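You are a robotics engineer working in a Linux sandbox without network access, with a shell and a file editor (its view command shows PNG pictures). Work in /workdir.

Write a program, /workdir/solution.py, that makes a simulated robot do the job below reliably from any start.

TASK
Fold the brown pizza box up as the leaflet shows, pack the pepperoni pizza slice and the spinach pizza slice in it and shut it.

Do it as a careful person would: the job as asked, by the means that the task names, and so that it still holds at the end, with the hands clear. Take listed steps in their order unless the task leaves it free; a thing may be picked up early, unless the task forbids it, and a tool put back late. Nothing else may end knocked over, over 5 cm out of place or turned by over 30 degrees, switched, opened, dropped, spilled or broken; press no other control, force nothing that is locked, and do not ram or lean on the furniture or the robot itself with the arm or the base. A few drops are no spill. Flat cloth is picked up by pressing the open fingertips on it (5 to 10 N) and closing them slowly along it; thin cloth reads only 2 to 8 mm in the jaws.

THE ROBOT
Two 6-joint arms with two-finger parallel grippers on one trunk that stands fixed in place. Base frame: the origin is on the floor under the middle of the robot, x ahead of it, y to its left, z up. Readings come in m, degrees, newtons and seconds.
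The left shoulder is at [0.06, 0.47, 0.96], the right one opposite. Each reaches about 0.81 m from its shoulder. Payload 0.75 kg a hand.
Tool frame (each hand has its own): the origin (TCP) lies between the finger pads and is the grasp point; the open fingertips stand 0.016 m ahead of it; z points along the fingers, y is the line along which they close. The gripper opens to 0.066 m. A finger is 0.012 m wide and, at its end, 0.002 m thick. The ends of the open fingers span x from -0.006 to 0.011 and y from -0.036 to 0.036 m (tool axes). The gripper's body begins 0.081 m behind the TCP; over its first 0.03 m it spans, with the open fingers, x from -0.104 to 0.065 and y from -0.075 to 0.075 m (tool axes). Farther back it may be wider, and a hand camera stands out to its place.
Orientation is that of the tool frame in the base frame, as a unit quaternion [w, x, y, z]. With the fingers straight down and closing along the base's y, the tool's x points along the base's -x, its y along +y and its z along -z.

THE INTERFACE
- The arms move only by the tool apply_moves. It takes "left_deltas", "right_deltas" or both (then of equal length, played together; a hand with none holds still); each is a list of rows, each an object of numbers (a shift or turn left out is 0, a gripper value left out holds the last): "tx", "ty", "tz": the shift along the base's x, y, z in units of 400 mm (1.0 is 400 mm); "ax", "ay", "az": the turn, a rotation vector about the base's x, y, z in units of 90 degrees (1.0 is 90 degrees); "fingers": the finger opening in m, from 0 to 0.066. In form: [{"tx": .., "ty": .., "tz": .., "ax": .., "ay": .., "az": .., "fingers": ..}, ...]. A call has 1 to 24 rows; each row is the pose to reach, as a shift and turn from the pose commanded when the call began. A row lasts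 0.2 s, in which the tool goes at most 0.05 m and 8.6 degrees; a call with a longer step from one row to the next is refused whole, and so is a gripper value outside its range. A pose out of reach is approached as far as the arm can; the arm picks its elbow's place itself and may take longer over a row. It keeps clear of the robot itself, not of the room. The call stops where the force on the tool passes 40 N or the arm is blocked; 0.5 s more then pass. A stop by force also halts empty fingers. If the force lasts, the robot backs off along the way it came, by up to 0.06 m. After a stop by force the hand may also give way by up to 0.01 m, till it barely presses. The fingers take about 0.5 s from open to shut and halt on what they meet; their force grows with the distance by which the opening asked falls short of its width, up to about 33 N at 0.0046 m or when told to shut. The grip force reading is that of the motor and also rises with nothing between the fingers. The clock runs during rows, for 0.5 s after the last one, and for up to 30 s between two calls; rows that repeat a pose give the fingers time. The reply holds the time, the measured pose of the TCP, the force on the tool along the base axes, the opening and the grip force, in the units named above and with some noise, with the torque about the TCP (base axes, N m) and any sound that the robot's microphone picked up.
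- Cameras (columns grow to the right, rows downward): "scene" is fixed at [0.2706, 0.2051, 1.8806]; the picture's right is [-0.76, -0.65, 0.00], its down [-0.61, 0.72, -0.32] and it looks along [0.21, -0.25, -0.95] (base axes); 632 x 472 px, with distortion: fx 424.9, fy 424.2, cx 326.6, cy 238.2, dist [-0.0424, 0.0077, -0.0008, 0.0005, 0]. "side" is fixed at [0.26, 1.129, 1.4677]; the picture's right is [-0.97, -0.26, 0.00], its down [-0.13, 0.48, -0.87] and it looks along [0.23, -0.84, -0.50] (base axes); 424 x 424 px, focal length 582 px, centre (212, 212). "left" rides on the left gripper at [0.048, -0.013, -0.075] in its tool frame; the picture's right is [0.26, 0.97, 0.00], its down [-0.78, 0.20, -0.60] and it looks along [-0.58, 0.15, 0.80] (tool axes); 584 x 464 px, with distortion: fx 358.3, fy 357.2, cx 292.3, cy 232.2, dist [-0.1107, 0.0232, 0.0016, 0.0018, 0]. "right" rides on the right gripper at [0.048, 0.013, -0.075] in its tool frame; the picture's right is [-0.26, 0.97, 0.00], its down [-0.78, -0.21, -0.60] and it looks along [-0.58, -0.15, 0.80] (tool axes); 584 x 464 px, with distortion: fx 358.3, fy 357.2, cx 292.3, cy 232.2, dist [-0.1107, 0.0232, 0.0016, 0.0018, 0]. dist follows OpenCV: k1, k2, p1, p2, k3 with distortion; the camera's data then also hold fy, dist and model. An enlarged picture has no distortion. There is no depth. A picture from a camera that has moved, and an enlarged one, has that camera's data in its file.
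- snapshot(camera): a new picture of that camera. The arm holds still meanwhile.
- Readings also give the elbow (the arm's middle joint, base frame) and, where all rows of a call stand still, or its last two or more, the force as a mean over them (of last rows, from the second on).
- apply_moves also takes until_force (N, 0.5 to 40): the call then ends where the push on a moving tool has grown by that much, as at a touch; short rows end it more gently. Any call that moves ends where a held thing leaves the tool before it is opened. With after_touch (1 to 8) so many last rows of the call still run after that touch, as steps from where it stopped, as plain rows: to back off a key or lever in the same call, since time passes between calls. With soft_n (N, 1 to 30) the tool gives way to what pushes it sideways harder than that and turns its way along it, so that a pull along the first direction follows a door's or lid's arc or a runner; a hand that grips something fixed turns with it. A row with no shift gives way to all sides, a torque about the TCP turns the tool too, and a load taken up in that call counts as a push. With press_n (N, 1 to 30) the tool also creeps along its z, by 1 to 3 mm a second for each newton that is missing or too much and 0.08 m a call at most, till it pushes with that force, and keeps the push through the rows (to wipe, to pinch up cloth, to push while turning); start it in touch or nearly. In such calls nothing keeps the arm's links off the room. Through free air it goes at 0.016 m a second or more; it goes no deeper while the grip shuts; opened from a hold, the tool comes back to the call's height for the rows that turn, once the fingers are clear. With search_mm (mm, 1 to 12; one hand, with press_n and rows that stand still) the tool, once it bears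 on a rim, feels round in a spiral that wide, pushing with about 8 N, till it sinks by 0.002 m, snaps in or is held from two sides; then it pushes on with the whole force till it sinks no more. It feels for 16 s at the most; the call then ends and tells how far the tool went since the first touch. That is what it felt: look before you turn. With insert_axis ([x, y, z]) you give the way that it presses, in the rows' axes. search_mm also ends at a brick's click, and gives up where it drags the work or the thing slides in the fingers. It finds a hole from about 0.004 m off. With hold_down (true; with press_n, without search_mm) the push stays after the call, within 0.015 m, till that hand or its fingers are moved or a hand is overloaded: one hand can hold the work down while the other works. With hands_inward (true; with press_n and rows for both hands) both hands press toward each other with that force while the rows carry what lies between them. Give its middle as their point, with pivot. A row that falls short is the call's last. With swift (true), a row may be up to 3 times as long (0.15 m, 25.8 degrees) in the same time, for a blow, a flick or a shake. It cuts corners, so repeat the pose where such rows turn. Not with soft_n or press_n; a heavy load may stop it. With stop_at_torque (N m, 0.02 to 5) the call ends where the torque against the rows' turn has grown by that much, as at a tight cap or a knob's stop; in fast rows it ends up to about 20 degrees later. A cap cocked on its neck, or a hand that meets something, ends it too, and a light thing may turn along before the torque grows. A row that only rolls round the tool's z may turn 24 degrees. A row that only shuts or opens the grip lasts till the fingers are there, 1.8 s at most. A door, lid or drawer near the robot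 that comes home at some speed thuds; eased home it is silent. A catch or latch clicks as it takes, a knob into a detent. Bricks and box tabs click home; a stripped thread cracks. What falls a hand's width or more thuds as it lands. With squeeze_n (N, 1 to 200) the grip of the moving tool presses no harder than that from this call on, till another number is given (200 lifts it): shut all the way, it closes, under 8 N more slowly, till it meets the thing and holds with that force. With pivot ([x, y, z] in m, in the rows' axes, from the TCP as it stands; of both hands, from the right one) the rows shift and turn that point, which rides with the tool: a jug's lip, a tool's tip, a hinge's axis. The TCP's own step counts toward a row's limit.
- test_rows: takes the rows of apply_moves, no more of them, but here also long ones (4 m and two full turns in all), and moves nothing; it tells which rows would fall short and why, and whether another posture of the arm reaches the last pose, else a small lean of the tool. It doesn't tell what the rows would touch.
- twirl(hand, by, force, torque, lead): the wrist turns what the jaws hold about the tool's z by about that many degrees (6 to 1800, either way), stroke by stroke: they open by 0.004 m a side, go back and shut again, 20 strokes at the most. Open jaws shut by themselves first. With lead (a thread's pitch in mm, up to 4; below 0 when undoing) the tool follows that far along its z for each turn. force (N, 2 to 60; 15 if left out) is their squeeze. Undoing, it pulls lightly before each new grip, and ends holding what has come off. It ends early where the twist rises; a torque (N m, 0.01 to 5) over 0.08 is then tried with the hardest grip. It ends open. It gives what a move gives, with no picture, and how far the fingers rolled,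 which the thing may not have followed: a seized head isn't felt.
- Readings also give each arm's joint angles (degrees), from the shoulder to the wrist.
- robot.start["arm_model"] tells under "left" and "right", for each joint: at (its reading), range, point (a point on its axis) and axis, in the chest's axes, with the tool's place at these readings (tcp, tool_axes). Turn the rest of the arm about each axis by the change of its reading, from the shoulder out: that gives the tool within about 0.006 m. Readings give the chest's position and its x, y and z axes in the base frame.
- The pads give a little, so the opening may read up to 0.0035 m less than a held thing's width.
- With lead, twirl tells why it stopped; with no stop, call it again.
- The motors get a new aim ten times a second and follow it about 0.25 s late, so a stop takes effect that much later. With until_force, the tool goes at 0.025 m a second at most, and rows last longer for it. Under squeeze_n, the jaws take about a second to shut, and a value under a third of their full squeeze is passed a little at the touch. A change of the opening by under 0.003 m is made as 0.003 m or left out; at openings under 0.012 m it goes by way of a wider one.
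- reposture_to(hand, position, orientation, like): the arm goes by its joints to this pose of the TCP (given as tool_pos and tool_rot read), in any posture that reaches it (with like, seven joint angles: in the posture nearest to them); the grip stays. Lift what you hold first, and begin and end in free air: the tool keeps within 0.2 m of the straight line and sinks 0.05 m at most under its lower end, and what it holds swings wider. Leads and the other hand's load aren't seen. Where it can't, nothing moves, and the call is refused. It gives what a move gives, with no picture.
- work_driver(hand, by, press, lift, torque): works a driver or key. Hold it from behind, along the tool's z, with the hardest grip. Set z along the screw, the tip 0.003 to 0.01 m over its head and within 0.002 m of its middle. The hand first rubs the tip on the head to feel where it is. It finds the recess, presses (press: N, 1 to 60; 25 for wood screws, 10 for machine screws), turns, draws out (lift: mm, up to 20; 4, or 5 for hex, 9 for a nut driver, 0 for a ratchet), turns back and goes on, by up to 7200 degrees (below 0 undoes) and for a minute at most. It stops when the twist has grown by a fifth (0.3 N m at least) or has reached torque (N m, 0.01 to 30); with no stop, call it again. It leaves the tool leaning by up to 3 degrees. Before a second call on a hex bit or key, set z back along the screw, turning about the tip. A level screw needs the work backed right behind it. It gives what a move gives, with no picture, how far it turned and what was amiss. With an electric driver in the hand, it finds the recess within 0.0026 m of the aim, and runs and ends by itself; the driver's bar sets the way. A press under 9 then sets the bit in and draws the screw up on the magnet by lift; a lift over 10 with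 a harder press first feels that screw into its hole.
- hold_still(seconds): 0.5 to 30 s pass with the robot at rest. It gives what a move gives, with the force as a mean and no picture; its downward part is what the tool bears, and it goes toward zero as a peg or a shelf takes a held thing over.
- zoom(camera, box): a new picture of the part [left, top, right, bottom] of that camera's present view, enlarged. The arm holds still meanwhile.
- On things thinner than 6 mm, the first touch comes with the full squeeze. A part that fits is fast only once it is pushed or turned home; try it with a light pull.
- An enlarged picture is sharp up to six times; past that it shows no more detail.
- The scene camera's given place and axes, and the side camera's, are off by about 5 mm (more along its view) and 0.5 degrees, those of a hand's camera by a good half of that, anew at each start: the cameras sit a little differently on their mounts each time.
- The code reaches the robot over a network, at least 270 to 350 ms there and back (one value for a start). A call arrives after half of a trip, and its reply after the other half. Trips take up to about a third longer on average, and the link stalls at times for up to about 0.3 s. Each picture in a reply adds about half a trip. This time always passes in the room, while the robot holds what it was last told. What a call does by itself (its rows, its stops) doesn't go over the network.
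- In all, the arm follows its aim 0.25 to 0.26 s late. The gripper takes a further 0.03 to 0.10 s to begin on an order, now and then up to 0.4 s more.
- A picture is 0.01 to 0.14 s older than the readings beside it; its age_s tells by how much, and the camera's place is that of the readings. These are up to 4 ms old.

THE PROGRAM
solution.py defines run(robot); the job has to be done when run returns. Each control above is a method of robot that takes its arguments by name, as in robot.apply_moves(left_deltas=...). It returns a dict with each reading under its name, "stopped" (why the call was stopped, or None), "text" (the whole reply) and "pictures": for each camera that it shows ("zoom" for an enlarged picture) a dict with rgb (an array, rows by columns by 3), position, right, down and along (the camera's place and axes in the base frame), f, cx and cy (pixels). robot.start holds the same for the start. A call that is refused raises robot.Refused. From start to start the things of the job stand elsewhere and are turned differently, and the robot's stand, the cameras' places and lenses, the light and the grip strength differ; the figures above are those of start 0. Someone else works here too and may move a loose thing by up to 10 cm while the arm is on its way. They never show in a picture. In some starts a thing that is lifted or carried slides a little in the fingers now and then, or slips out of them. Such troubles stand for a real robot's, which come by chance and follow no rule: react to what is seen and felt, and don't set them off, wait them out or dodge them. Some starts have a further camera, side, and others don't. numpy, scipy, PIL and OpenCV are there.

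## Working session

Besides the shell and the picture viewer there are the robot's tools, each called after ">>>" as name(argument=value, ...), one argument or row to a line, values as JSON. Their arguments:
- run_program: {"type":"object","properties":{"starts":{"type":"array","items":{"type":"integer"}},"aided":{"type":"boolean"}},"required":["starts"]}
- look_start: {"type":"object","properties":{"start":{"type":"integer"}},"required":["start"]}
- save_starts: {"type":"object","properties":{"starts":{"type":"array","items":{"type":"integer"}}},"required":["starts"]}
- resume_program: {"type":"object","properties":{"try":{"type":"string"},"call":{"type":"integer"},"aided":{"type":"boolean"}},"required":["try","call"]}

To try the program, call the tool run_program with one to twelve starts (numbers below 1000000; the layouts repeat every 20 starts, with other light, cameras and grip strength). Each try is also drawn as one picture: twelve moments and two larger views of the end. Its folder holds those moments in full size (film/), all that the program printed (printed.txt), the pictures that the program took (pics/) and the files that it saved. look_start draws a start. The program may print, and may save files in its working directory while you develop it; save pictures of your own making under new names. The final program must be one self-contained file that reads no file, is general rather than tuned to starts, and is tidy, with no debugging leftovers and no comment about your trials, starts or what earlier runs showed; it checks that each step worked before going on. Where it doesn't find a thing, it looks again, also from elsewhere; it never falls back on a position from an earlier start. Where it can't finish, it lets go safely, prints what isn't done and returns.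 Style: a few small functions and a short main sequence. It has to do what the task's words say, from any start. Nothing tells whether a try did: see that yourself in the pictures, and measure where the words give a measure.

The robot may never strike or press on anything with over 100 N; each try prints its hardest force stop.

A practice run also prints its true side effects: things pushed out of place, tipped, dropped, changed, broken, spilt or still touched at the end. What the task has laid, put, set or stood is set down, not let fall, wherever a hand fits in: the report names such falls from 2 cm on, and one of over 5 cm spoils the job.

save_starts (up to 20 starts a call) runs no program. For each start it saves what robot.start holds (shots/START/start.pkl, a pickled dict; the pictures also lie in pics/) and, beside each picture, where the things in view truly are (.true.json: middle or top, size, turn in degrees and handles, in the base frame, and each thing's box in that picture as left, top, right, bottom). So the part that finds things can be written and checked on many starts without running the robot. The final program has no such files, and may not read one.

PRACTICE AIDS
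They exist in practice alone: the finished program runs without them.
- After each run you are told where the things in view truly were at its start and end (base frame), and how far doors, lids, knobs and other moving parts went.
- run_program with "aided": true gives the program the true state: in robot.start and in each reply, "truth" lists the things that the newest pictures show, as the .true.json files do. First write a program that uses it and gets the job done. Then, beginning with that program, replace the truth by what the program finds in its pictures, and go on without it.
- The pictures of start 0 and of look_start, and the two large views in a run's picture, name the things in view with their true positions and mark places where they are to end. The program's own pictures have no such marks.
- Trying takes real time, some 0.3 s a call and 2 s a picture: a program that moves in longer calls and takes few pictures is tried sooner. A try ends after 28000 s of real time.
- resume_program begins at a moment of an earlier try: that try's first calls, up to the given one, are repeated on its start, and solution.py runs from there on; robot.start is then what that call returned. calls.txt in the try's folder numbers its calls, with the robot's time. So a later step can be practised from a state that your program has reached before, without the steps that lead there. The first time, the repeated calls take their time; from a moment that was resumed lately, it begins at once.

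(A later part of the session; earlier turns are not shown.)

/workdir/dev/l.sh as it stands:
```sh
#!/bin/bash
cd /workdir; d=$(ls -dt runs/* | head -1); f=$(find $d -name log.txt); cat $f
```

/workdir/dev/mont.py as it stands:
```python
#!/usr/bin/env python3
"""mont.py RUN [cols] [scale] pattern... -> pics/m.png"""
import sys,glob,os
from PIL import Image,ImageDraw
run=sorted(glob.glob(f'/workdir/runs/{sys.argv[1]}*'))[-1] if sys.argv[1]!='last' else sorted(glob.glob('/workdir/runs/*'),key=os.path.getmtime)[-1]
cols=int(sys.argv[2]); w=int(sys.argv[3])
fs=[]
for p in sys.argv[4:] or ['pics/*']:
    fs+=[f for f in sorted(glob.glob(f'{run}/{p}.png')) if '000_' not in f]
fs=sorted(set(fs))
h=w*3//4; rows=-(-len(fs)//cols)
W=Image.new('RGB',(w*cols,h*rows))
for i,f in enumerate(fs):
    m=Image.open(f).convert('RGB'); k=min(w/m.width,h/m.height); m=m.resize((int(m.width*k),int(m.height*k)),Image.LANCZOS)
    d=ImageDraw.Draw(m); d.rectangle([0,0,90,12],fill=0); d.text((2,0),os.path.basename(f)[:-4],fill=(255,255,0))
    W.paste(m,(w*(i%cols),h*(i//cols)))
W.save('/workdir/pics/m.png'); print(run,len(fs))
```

>>> resume_program(
  try="027_start12",
  call=168,
  aided=true,
)

```text
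start 12: the program ran to its end; ended at 356 s after 35 calls; force stops 0; side effects: none; picture: runs/028_start12/film.png
truly, at the start (base frame, m): brown pizza box middle [0.466, 0.235, 0.741], turned -179.0 degrees; pepperoni pizza slice middle [0.537, -0.281, 0.763], turned -80.0 degrees; brown pizza box inside top [0.466, 0.233, 0.743], turned -179.0 degrees; spinach pizza slice middle [0.672, -0.264, 0.763], turned -87.0 degrees; brown pizza box right back ear middle [0.354, 0.111, 0.741], turned to 0.0 degrees (shut 90.0, open 0.0); brown pizza box right side middle [0.35, 0.232, 0.741], turned to 0.0 degrees (shut 90.0, open 0.0); brown pizza box back wall middle [0.469, 0.114, 0.741], turned to -0.0 degrees (shut 90.0, open 0.0); brown pizza box right lid wing middle [0.366, -0.008, 0.741], turned to 0.0 degrees (shut 90.0, open 0.0); brown pizza box lid middle [0.472, -0.002, 0.741], turned to 0.0 degrees (shut 90.0, open 0.0); brown pizza box right front ear middle [0.347, 0.354, 0.741], turned to -0.0 degrees (shut 90.0, open 0.0); brown pizza box left back ear middle [0.584, 0.117, 0.741], turned to 0.0 degrees (shut 90.0, open 0.0); brown pizza box front wall middle [0.463, 0.355, 0.741], turned to -0.0 degrees (shut 90.0, open 0.0); brown pizza box left side middle [0.582, 0.237, 0.741], turned to 0.0 degrees (shut 90.0, open 0.0); brown pizza box wall top middle [0.462, 0.383, 0.741], turned to -0.0 degrees (shut 90.0, open 0.0); brown pizza box left lid wing middle [0.578, -0.002, 0.741], turned to 0.0 degrees (shut 90.0, open 0.0); brown pizza box lid flap middle [0.475, -0.113, 0.741], turned to 0.0 degrees (shut 90.0, open 0.0)
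truly, at the end (base frame, m): brown pizza box middle [0.402, 0.098, 0.741], turned -32.0 degrees; pepperoni pizza slice middle [0.537, -0.281, 0.763], turned -80.0 degrees; brown pizza box inside top [0.403, 0.099, 0.743], turned -32.0 degrees; spinach pizza slice middle [0.672, -0.264, 0.763], turned -87.0 degrees; brown pizza box left lid wing middle [0.44, 0.357, 0.742], turned to 0.7 degrees (shut 90.0, open 0.0); brown pizza box lid flap middle [0.586, 0.392, 0.742], turned to 0.2 degrees (shut 90.0, open 0.0); brown pizza box left back ear middle [0.386, 0.223, 0.776], turned to 80.9 degrees (shut 90.0, open 0.0)
truly, parts that move: brown pizza box right back ear turns from 90 (shut) to 0 (open) degrees: 0 at the start, 0 to 81.6 on the way, 81.4 at the end; brown pizza box right side turns from 90 (shut) to 0 (open) degrees: 0 at the start, 0 to 77.8 on the way, 60.4 at the end; brown pizza box back wall turns from 90 (shut) to 0 (open) degrees: -0 at the start, -0.1 to 0.1 on the way, 0.1 at the end; brown pizza box right lid wing turns from 90 (shut) to 0 (open) degrees: 0 at the start, 0 to 0.9 on the way, 0.8 at the end; brown pizza box lid turns from 90 (shut) to 0 (open) degrees: 0 at the start, -0.1 to 0.1 on the way, -0.1 at the end; brown pizza box right front ear turns from 90 (shut) to 0 (open) degrees: -0 at the start, -0 to 171.4 on the way, 101 at the end; brown pizza box left back ear turns from 90 (shut) to 0 (open) degrees: 0 at the start, -0.7 to 150.1 on the way, 80.9 at the end; brown pizza box front wall turns from 90 (shut) to 0 (open) degrees: -0 at the start, -0 to 109.9 on the way, 63.4 at the end
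```

```bash
cd /workdir; dev/l.sh; python3 dev/mont.py last 4 400 'pics/2[1-9]*'
```

```text
[172] press l p[0.4423 0.1299 0.7588] err[-0.4 -0.3  0.6] r[-0.1  0.3  0.2] F[-0.7  2.6 20.1] w0.0365
[178]  fw=53.4 iw=1.1 lbe=81.4 lfe=82.7 ls=70.8 rbe=81.6 rfe=74.4 rlw=0.8 rs=71.5 wt=1.0 ([0.398, 0.095, 0.741], 147.0, 0)
[179]  l p[0.4428 0.1303 0.7587] err[0.1 0.1 0.5] r[-0.1  0.3  0.3] F[-1.8  1.4 20.1] w0.0365
[179]  r p[ 0.34   -0.0273  0.8193] err[-0.9 -0.7 -0.5] r[-0.2  0.3  0.3] F[-6.6 -9.3  1.3] w0.0598
[180]  fw=90.4 iw=2.9 lbe=81.4 lfe=90.9 ls=70.1 rbe=81.6 rfe=90.8 rlw=0.8 rs=70.9 wt=3.5 ([0.398, 0.095, 0.741], 147.0, 0)
[181] 0 r p[ 0.3539 -0.0064  0.8242] err[-0.1 -0.1  0.3] r[-0.3  0.3  0.1] F[ -7.5 -11.5   3. ] w0.0596
[182]  fw=99.1 iw=10.6 lbe=81.4 lfe=120.7 ls=68.3 rbe=81.6 rfe=122.5 rlw=0.8 rs=69.2 wt=12.9 ([0.398, 0.095, 0.741], 147.0, 0)
[183] 2 r p[0.3651 0.0109 0.81  ] err[2.2 3.5 6.3] r[ 0.6 -0.5  0.1] F[-6.  -8.9  6.9] w0.0567
[184]  fw=106.4 iw=12.7 lbe=81.4 lfe=142.8 ls=64.3 rbe=81.6 rfe=146.0 rlw=0.8 rs=65.7 wt=30.4 ([0.398, 0.095, 0.741], 147.0, 0)
[185] 4 r p[0.37   0.0187 0.7994] err[ 4.   6.5 11.2] r[ 1.2 -1.   0.4] F[-1.9 -4.1  7.3] w0.0475
[186]  fw=107.4 iw=12.5 lbe=81.4 lfe=146.7 ls=62.9 rbe=81.6 rfe=147.3 rlw=0.8 rs=64.1 wt=50.5 ([0.398, 0.095, 0.741], 147.0, 0)
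[187] 6 r p[0.3692 0.0193 0.7914] err[ 3.7  7.9 12.9] r[ 1.5 -1.2  0.3] F[-3.9 -4.   7.2] w0.0353
[188]  fw=108.6 iw=10.6 lbe=81.4 lfe=161.2 ls=62.0 rbe=81.6 rfe=161.4 rlw=0.8 rs=62.2 wt=75.2 ([0.398, 0.095, 0.741], 147.0, 0)
[189] 8 r p[0.3658 0.0172 0.7874] err[ 2.   8.5 13.6] r[ 1.8 -1.   0.2] F[-4.5 -5.7  9.6] w0.0189
[190]  fw=109.9 iw=5.4 lbe=81.4 lfe=171.4 ls=60.2 rbe=81.6 rfe=171.4 rlw=0.8 rs=60.4 wt=115.3 ([0.398, 0.095, 0.741], 147.0, 0)
[191] 10 r p[0.3641 0.0153 0.789 ] err[ 2.1  9.4 16. ] r[ 1.8 -1.1  0.3] F[ 3.5  7.1 15.2] w0.0155
[192]  fw=104.8 lbe=81.4 lfe=170.3 ls=60.2 rbe=81.6 rfe=170.3 rlw=0.8 rs=60.4 wt=127.1 ([0.398, 0.095, 0.741], 147.0, 0)
[193] pinched l p[0.443  0.1305 0.7588] err[0.3 0.3 0.6] r[-0.3  0.3  0.4] F[-0.9  1.1 20.8] w0.0365
[193] pinched r p[0.3629 0.0134 0.7893] err[ 0.9  7.5 16.3] r[ 1.5 -0.9  0.1] F[-2.2 -0.7 18. ] w0.0137
[194]  fw=102.0 iw=-7.0 lbe=81.4 lfe=169.5 ls=60.2 rbe=81.5 rfe=169.6 rlw=0.8 rs=60.4 wt=137.3 ([0.398, 0.095, 0.741], 147.0, 0)
[202]  lbe=80.9 llw=0.7 ([0.402, 0.098, 0.741], 148.0, 0)
[203]  lbe=80.9 llw=0.7 ([0.402, 0.098, 0.741], 148.0, 0)
SAVED s8 at call 203
/workdir/runs/028_start12 12
```

View /workdir/pics/m.png

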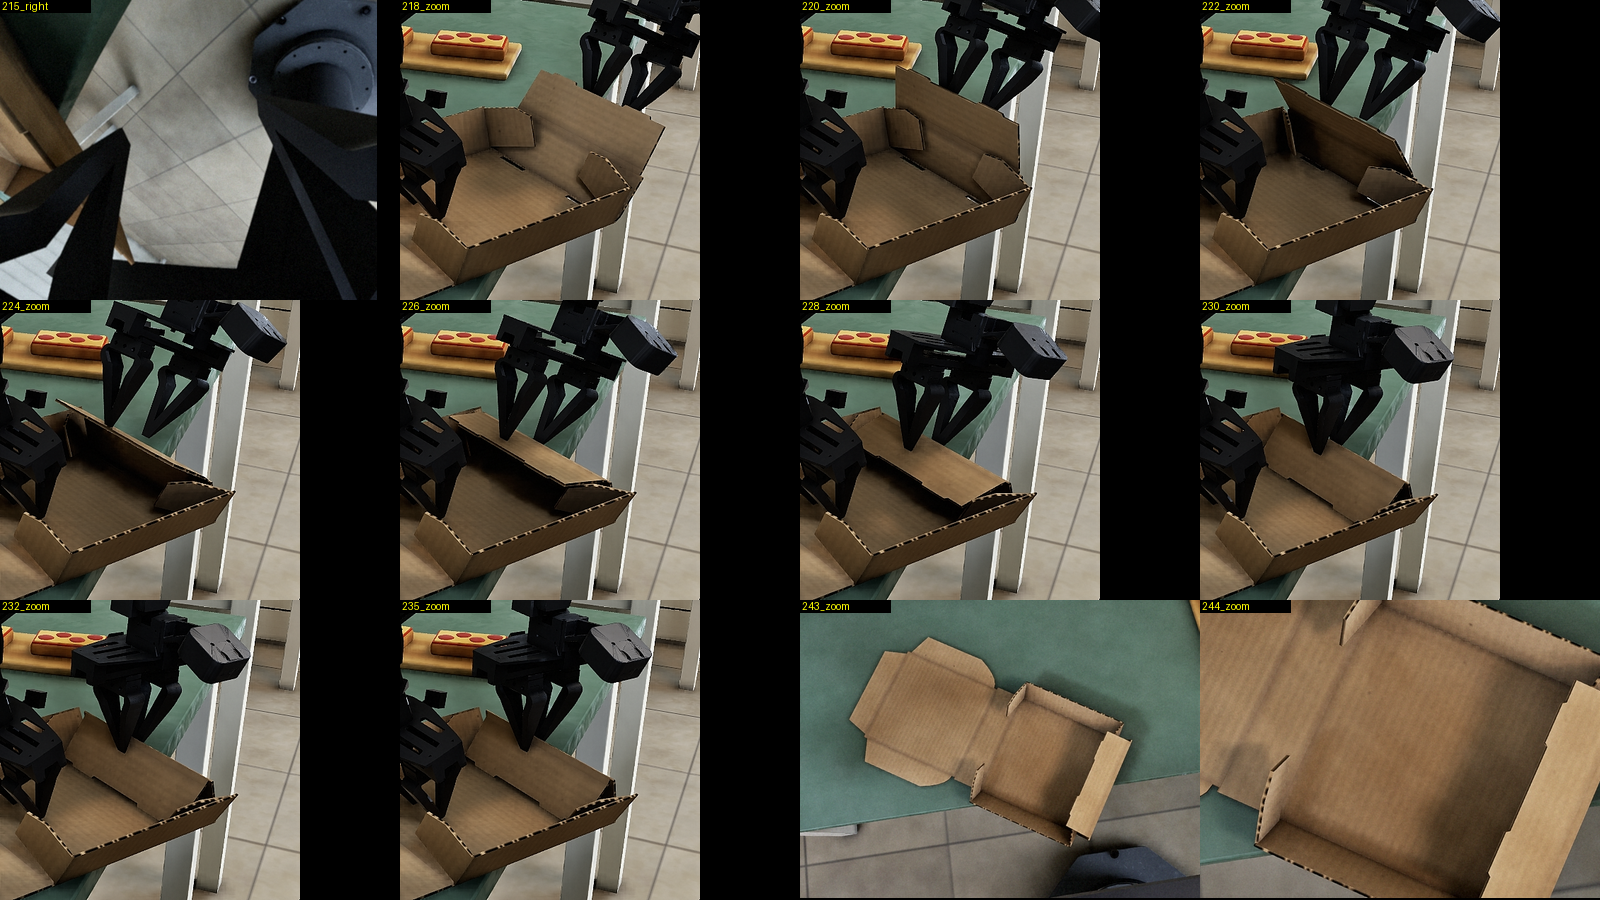

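```bash
cd /workdir && ls dev runs && wc -l dev/*.py
```

```text
dev:
an1.py
an2.py
an3.py
an4.py
an5.py
an6.py
an7.py
box.py
dbg.py
e1.py
e10.py
e11.py
e12.py
e13.py
e14.py
e15.py
e16.py
e2.py
e3.py
e4.py
e5.py
e6.py
e7.py
e8.py
e9.py
flat.py
job.py
l.sh
lib.py
lib1.py
mk.sh
mock.py
mont.py
off.py

runs:
002_start14
003_start14
004_start19
005_start19
006_start14
006_start19
007_start19
007_start39
008_start19
009_start19
010_start19
011_start12
012_start12
013_start12
014_start12
015_start12
016_start12
017_start12
018_start12
019_start12
020_start12
021_start12
022_start12
023_start12
024_start3
024_start47
025_start12
026_start12
027_start12
028_start12
   37 dev/an1.py
   23 dev/an2.py
   20 dev/an3.py
   35 dev/an4.py
    9 dev/an5.py
   17 dev/an6.py
   20 dev/an7.py
   56 dev/box.py
   32 dev/dbg.py
   12 dev/e1.py
   12 dev/e10.py
   12 dev/e11.py
    9 dev/e12.py
   22 dev/e13.py
   16 dev/e14.py
    9 dev/e15.py
    3 dev/e16.py
   14 dev/e2.py
    8 dev/e3.py
   14 dev/e4.py
   26 dev/e5.py
   15 dev/e6.py
   27 dev/e7.py
   28 dev/e8.py
   10 dev/e9.py
   31 dev/flat.py
  164 dev/job.py
  180 dev/lib.py
  133 dev/lib1.py
   31 dev/mock.py
   17 dev/mont.py
   13 dev/off.py
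 1055 total
```

```bash
cd /workdir && cat dev/dbg.py dev/lib.py dev/box.py
```

```text
import json, pickle, builtins
_log = open('log.txt', 'w')
def print(*a): builtins.print(*a, file=_log, flush=True)
def truth(r): return {t['name'].replace('brown pizza box ', ''): t for t in r.get('truth', [])}
def angles(r): return {n: t['now'] for n, t in truth(r).items() if 'now' in t}
def short(r): return ' '.join(f"{''.join(w[0] for w in n.split())}={v:.1f}" for n, v in sorted(angles(r).items()) if abs(v) > .5)
def boxframe(t):
    c = A(t['brown pizza box']['centre']); c[2] = 0.74
    return c, Rz(t['brown pizza box']['yaw'] - 180)
def show(b, tag='', hs=('left', 'right')):
    for h in hs:
        a = b.arms[h]; e = -a.error()
        print(f"[{b.calls}] {tag} {h[0]} p{a.pos} err{(e[:3] * 1000).round(1)} r{e[3:].round(1)} F{a.force} w{a.width}")
def peek(b, p, size=.35, cam='side', tag=''):
    b.zoom(cam, p, size); t = truth(b.reply); box = t.get('brown pizza box')
    print(f'[{b.calls}]', tag, short(b.reply), box and (box['centre'], box['yaw'] % 360 - 180, box['tilt']))
    return t
def save(b, name='state', **kw):
    r, b.robot = b.robot, None; rep, b.reply = b.reply, None
    pickle.dump((b.__dict__.copy() | {'arms': {h: a.__dict__ for h, a in b.arms.items()}, 'left': None, 'right': None}, kw), open(f'{name}.pkl', 'wb')); b.robot, b.reply = r, rep
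    print('SAVED', name, 'at call', b.calls)
def restore(robot, blob):
    import base64, zlib
    d, kw = pickle.loads(zlib.decompress(base64.b64decode(blob)))
    b = Bot.__new__(Bot); b.__dict__.update(d); b.robot = robot; b.reply = robot.start
    for h in list(b.arms):
        a = Arm.__new__(Arm); a.__dict__.update(b.arms[h]); b.arms[h] = a; setattr(b, h, a)
    return b, kw
_jl = open('joints.txt', 'w')
def jlog(b, h, last):
    a = b.arms[h]
    if last: builtins.print(json.dumps([b.calls, h, a.q.tolist(), a.solve(*a.cmd, a.q)[0].tolist(), a.joints.tolist(), a.solve(*a.raw, a.q)[0].tolist(), a.play.tolist(), a.width]), file=_jl, flush=True)
import cv2
import numpy as np
from scipy.ndimage import gaussian_filter, map_coordinates
from scipy.optimize import least_squares
from scipy.spatial.transform import Rotation
np.set_printoptions(precision=4, suppress=True, linewidth=200)

def A(v): return np.array(v, float)
def unit(v): return A(v) / np.linalg.norm(v)
def turn(v): return cv2.Rodrigues(np.radians(A(v)))[0]
def angle_of(R): return np.degrees(Rotation.from_matrix(R).as_rotvec())
def Rz(a): return turn([0, 0, a])
def frame(z, y):
    z = unit(z); y = unit(y - z * (A(y) @ z)); return np.c_[np.cross(y, z), y, z]
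def tilt(az, el):
    az, el = np.radians([az, el]); return A([np.cos(el) * np.cos(az), np.cos(el) * np.sin(az), -np.sin(el)])
DOWN = np.diag([-1., 1, -1])
UP = A([0, 0, 1])
TABLE = 0.74
TIP = 0.016
JOINTS = [0, 1, 3, 4, 5, 6]
SAG = A([0, 2.3, 1.7, 2, 1, 0])
LAG = A([[.12, .15, .35, .2, .22, .15], [0, 1.4, .35, .5, .6, 0]])
STIFF = A([72., 220, 170, 60, 65, 12])

HULL = A([(x, y, z) for z in (-.081, -.111) for x, w in ((.02, .075), (-.02, .075), (-.104, .025)) for y in (w, -w)]
         + [(.062, 0, -.065), (0, .05, 0), (0, -.05, 0), (.035, 0, -.2), (-.035, 0, -.2), (0, .035, -.2), (0, -.035, -.2)])
TRUNK = A([.18, .835])

class Failed(Exception): pass

def at(p, R, f=0., side=0, push=(0, 0, 0)):
    """pose that puts the finger tip (side -1/+1: that finger's pad, 0: middle) at p"""
    return A(p) - R @ A([0, side * f / 2, TIP]), R, f, A(push)

class Arm:
    def __init__(s, name, model, reply):
        s.name = name
        s.axis, s.point, s.zero, s.range = (A(model[k])[JOINTS] for k in ('axis', 'point', 'at', 'range'))
        s.axis /= np.linalg.norm(s.axis, axis=1)[:, None]
        s.point += reply['chest position']
        s.tcp = A(model['tcp']) + reply['chest position'], Rotation.from_matrix(A(model['tool_axes']).T).as_matrix()
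        s.shift, s.twist = np.zeros(3), np.eye(3)
        s.read(reply); s.restart()
        s.fingers = s.width
    def read(s, r):
        n = s.name
        s.raw = A(r[n + '_tool_pos']), Rotation.from_quat(np.roll(r[n + '_tool_rot'], -1)).as_matrix()
        s.joints, s.width = A(r[n + '_joint angles'])[JOINTS], r[n + '_gripper_width']
        s.force, s.torque, s.grip = A(r[n + '_wrist_force']), A(r[n + '_wrist_torque']), r[n + '_grip_force']
    pos = property(lambda s: s.raw[0] + s.shift)
    rot = property(lambda s: s.twist @ s.raw[1])
    def restart(s):
        s.cmd, s.goal, s.q = s.raw, (s.pos, s.rot), s.joints.copy()
        s.play, s.push = np.zeros(6), np.zeros(3)
    def correct(s, shift, twist=np.eye(3)):
        s.shift, s.twist, s.goal = s.shift + shift, twist @ s.twist, (s.goal[0] + shift, twist @ s.goal[1])
    def tip(s, side=0): return s.pos + s.rot @ A([0, side * s.width / 2, TIP])
    def forward(s, q):
        R, t, axes, points = np.eye(3), np.zeros(3), [], []
        for a, p, d in zip(s.axis, s.point, q - s.zero):
            axes.append(R @ a); points.append(R @ p + t)
            Q = turn(a * d); t = t + R @ (p - Q @ p); R = R @ Q
        p = R @ s.tcp[0] + t
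        return p, R @ s.tcp[1], np.radians(np.c_[np.cross(axes, p - A(points)), np.degrees(axes)].T)
    def solve(s, p, R, q):
        w = A([1, 1, 1, .003, .003, .003])
        for _ in range(30):
            p0, R0, J = s.forward(q); e = np.r_[p - p0, angle_of(R @ R0.T)] * w
            if np.linalg.norm(e) < 1e-4: break
            J = J * w[:, None]
            d = np.linalg.solve(J.T @ J + 2e-8 * np.eye(6), J.T @ e)
            J = J * ((q + d > s.range[:, 0]) & (q + d < s.range[:, 1]) | (q > s.range[:, 0]) & (q < s.range[:, 1]))
            d = np.linalg.solve(J.T @ J + 2e-8 * np.eye(6), J.T @ e)
            q = np.clip(q + d * min(1, 20 / max(abs(d).max(), 1e-9)), *s.range.T)
        return q, np.linalg.norm(e)
    def command(s, p, R, push):
        p, R = p - s.shift, s.twist.T @ R
        q, miss = s.solve(p, R, s.q)
        if miss > .002: raise Failed(f'the {s.name} hand does not reach {p.round(3)} {q.round(0)}')
        s.play = np.clip(s.play + (q - s.q) / .15, -1, 1); s.q = q
        J = s.forward(q)[2]; lever = np.degrees(J[2])
        d = J @ (SAG * lever + (LAG[0] + LAG[1] * abs(lever)) * s.play + np.degrees(np.degrees(J[:3].T @ push) / STIFF))
        return p + d[:3], turn(d[3:]) @ R
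    def posture(s, path):
        """the joint angles at the start of a path that carry it out with the most room to spare"""
        poses = [path[0][:2]] + [between(a, b, f) for a, b in zip(path, path[1:]) for n in [int(np.ceil(rows_needed(a, b, .04, 8)))] for f in np.arange(1, n + 1) / n]
        poses = [(p - s.shift, s.twist.T @ R) for p, R in poses]
        wrist = poses[0][0] - .2 * poses[0][1][:, 2] - s.point[1]
        yaw = s.zero[0] + np.degrees(np.arctan2(*wrist[1::-1]) - np.arctan2(-s.axis[1][0], s.axis[1][1])) * s.axis[0][2]
        best = -np.inf, None
        if min(((p + HULL @ R.T)[:, ::2] - TRUNK).max(1).min() for p, R in poses) < .004: return best
        for seed in ((0, 50, -100), (0, 50, 100), (0, -50, -100), (0, -50, 100), (90, 50, 0), (-90, 50, 0), (90, -50, 0), (-90, -50, 0)):
            q, track = np.r_[yaw, 30, 80, seed], []
            for p, R in poses:
                q, miss = s.solve(p, R, q); track.append(q)
                if miss > .0005: break
            else:
                track = A(track)
                room = np.minimum(track - s.range[:, 0], s.range[:, 1] - track).min(0) / [10, 3, 3, 12, 6, 12]
                score = min(room.min(), 25 / (1 + abs(np.diff(track, axis=0, prepend=track[:1])).max()), 2) - abs(track[0] - s.q).sum() / 2000
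                if score > best[0]: best = score, track[0]
        return best
    def error(s): return np.r_[s.goal[0] - s.pos, angle_of(s.goal[1] @ s.rot.T)]

def between(a, b, f):
    return a[0] + f * (b[0] - a[0]), turn(f * angle_of(b[1] @ a[1].T)) @ a[1]
def rows_needed(a, b, step, degrees):
    return max(np.linalg.norm(b[0] - a[0]) / step, np.linalg.norm(angle_of(b[1] @ a[1].T)) / degrees, 1e-3)

class Bot:
    def __init__(s, robot):
        s.robot, s.reply, s.calls = robot, robot.start, 0
        s.arms = {h: Arm(h, robot.start['arm_model'][h], robot.start) for h in ('left', 'right')}
        s.left, s.right = s.arms['left'], s.arms['right']
        s.cams = {n: dict(p, rgb=None, shape=p['rgb'].shape) for n, p in robot.start['pictures'].items()}
    def call(s, name, **arguments):
        s.reply = getattr(s.robot, name)(**arguments); s.calls += 1
        if 'left_tool_pos' in s.reply:
            for arm in s.arms.values(): arm.read(s.reply)
        extra = [l for l in s.reply['text'].split('\n') if not l.startswith(('t:', 'stops so far', 'left_', 'right_', 'chest', 'left joints', 'right joints'))]
        if extra and name == 'apply_moves': print('TEXT', s.calls, extra)
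        return s.reply
    def move(s, step=0.035, degrees=6., hold=0, options={}, **paths):
        """paths: hand -> list of (pos, R, fingers, push), played together, waypoint by waypoint"""
        paths = {h: (p if isinstance(p, list) else [p]) for h, p in paths.items()}
        rows = []
        for h in paths: s.arms[h].q = s.arms[h].solve(*s.arms[h].raw, s.arms[h].joints)[0]
        for k in range(max(map(len, paths.values()))):
            legs = {}
            for h, p in paths.items():
                arm = s.arms[h]; now = arm.goal + (arm.fingers, arm.push)
                to = tuple(p[min(k, len(p) - 1)]) + (None,) * 3
                to = tuple(now[i] if to[i] is None else to[i] for i in range(4))
                legs[h] = now, to; arm.goal, arm.fingers, arm.push = (A(to[0]), to[1]), to[2], A(to[3])
            n = int(np.ceil(max(max(rows_needed(a, b, step, degrees), np.linalg.norm(b[3] - a[3]) / 3) for a, b in legs.values())))
            for f in np.arange(1, n + 1) / n:
                row = {h: s.arms[h].command(*between(a, b, f), a[3] + f * (b[3] - a[3])) + (b[2] if b[2] != a[2] and f * n < 1.5 else None,) for h, (a, b) in legs.items()}
                last = rows[-1] if rows else {h: s.arms[h].cmd for h in row}
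                m = int(np.ceil(max(rows_needed(last[h], row[h], .047, 8.2) for h in row)))
                rows += [{h: between(last[h], row[h], j / m) + (None,) for h in row} for j in range(1, m)] + [row]
        rows += [{h: r[:2] + (None,) for h, r in rows[-1].items()}] * hold
        for part in (rows[i:i + 24] for i in range(0, len(rows), 24)):
            deltas = {}
            for h in paths:
                p0, R0 = s.arms[h].cmd; s.arms[h].cmd = part[-1][h][:2]
                deltas[h + '_deltas'] = [dict(zip(('tx', 'ty', 'tz', 'ax', 'ay', 'az'), np.r_[(p - p0) / .4, angle_of(R @ R0.T) / 90].tolist()), **({} if f is None else {'fingers': float(np.clip(f, 0, .066))}))
                                         for p, R, f in (row[h] for row in part)]
            if s.call('apply_moves', **deltas, **options)['stopped']:
                print('STOP', s.calls, s.reply['stopped'])
                for h in paths: s.arms[h].restart()
                return False
            for h in paths: jlog(s, h, part is rows or part[-1] is rows[-1])
        return True
    reach = move
    def travel(s, hand, pose, joints):
        """by the joints to a pose in free air"""
        arm = s.arms[hand]; p, R = pose[0] - arm.shift, arm.twist.T @ pose[1]
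        s.call('reposture_to', hand=hand, position=p.tolist(), orientation=np.roll(Rotation.from_matrix(R).as_quat(), 1).tolist(), like=np.insert(joints, 2, 0).tolist())
        if abs(joints - arm.joints).max() > 5 or s.reply['stopped']: print('TRAVEL', s.calls, hand, joints.round(), arm.joints.round(), s.reply['stopped'])
        arm.play = np.sign(arm.joints - arm.q); arm.cmd, arm.goal, arm.q = (p, R), pose[:2], joints
    def touch(s, hand, height, side=0, limit=.012):
        """lowers the fingertip onto a surface of known height and takes that as the measure of its own"""
        arm = s.arms[hand]; lag = []
        while arm.goal[0][2] - arm.pos[2] + arm.tip(side)[2] > height - limit:
            s.move(**{hand: (arm.goal[0] - .003 * UP,)}, step=.0015)
            lag.append(-arm.error()[2])
            if lag[-1] - min(lag + [.001]) > .0025:
                print('touch', hand, (A(lag) * 1000).round(1), 'off', round((height - arm.tip(side)[2]) * 1000, 1))
                arm.correct((height - arm.tip(side)[2]) * UP)
                return
        raise Failed('felt no surface')
    def snap(s, cam): return s.call('snapshot', camera=cam)['pictures'][cam]
    def zoom(s, cam, p, size):
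        pic = s.cams[cam]
        d = A(p) - pic['position']; z = d @ pic['along']
        u = pic['cx'] + pic['f'] * (d @ pic['right']) / z; v = pic['cy'] + pic['f'] * (d @ pic['down']) / z
        H, W = pic['shape'][:2]; w = min(pic['f'] * size / z / 2, W / 2); h = w * H / W
        u = np.clip(u, w, W - w); v = np.clip(v, h, H - h)
        return s.call('zoom', camera=cam, box=[int(u - w), int(v - h), int(u + w), int(v + h)])['pictures']['zoom']

# ---- box model (mm in the flat blank; X across, Y toward the front wall)
def both(half): return half + [(-x, y) for x, y in half[::-1]]
PANELS = {
    'base': (None, None, both([(91.5, -96.7), (91.5, 96.5)])),
    'front wall': ('base', (0, 96.5, 1, 0), both([(92.9, 96.5), (92.9, 144.6)])),
    'wall top': ('front wall', (0, 144.6, 1, 0), both([(88.5, 144.6), (88.5, 151.4)])),
    'inner wall': ('wall top', (0, 151.4, 1, 0), both([(88.5, 151.4), (85.1, 196.7), (67.7, 196.7), (65.3, 199.7), (35, 199.7), (32.7, 196.7)])),
    'back wall': ('base', (0, -96.7, -1, 0), both([(91.5, -144.8), (91.5, -96.7)])),
    'lid': ('back wall', (0, -144.8, -1, 0), both([(87.3, -327.5), (87.3, -144.8)])),
    'lid flap': ('lid', (0, -327.5, -1, 0), both([(69.8, -367.3), (81.6, -327.5)])),
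}
for side, k in (('left', 1), ('right', -1)):
    for name, parent, (x, y, ax, ay), outline in (
            ('side', 'base', (91.5, 0, 0, -1), [(91.5, -93.4), (139.6, -93.4), (139.6, 93.4), (91.5, 93.4)]),
            ('front ear', side + ' side', (0, 93.4, 1, 0), [(95.1, 93.4), (137.4, 93.4), (137.4, 132.6), (127.4, 152.3), (95.1, 152.3)]),
            ('back ear', side + ' side', (0, -93.4, -1, 0), [(95.1, -148.7), (127.2, -148.7), (137.3, -129.3), (137.3, -93.4), (95.1, -93.4)]),
            ('lid wing', 'lid', (87.3, 0, 0, -1), [(87.3, -321.7), (126.6, -305.7), (126.6, -195.5), (119, -180), (110.7, -167), (96.7, -154.4), (87.3, -151.5)])):
        PANELS[f'{side} {name}'] = (parent, (k * x, y, ax, k * ay), [(k * u, v) for u, v in outline][::k])
HALF = 0.0015

def placed(folds):
    """panel -> (R, t): flat blank coordinates (mid-plane at z = 0) to box coordinates"""
    out = {'base': (np.eye(3), A([0, 0, HALF]))}
    for name, (parent, hinge, _) in PANELS.items():
        if parent:
            R, t = out[parent]; p = A([hinge[0], hinge[1], 0]) / 1000
            Q = turn(A([hinge[2], hinge[3], 0]) * folds.get(name, 0.))
            out[name] = R @ Q, t + R @ (p - Q @ p)
    return out
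OUTLINE = {n: A(v[2]) / 1000 for n, v in PANELS.items()}
def inside(name, xy):
    poly = OUTLINE[name]; a, b = poly[:, None], np.roll(poly, -1, 0)[:, None]
    with np.errstate(all='ignore'):
        cross = ((a[..., 1] > xy[:, 1]) != (b[..., 1] > xy[:, 1])) & (xy[:, 0] < a[..., 0] + (xy[:, 1] - a[..., 1]) * (b[..., 0] - a[..., 0]) / (b[..., 1] - a[..., 1]))
    return cross.sum(0) % 2 == 1
def rim(name, gap=.004):
    poly = OUTLINE[name]; pts, out = [], []
    for a, b in zip(poly, np.roll(poly, -1, 0)):
        L = np.linalg.norm(b - a); n = int(L / gap)
        if n > 1:
            pts += [a + (b - a) * (i + .5) / n for i in range(n)]; out += [A([b[1] - a[1], a[0] - b[0]]) / L] * n
    pts, out = A(pts), A(out)
    free = ~np.any([inside(m, pts + .001 * out) for m in PANELS], 0)
    return np.c_[pts, np.zeros(len(pts))][free], np.c_[out, np.zeros(len(pts))][free]
RIM = {n: rim(n) for n in PANELS}

class View:
    def __init__(s, pic):
        s.R = Rotation.from_matrix(np.c_[pic['right'], pic['down'], pic['along']]).as_matrix(); s.p = A(pic["position"])
        s.K = A([[pic['f'], 0, pic['cx'] - .5], [0, pic.get('fy', pic['f']), pic['cy'] - .5], [0, 0, 1.]])
        s.rgb = np.ascontiguousarray(pic['rgb'])
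        if pic.get('dist') is not None: s.rgb = cv2.undistort(s.rgb, s.K, A(pic["dist"]))
    def project(s, P, R=None, p=None):
        d = (P - (s.p if p is None else p)) @ (s.R if R is None else R)
        return d[..., :2] / np.maximum(d[..., 2:], 1e-3) * s.K[[0, 1], [0, 1]] + s.K[:2, 2]
```

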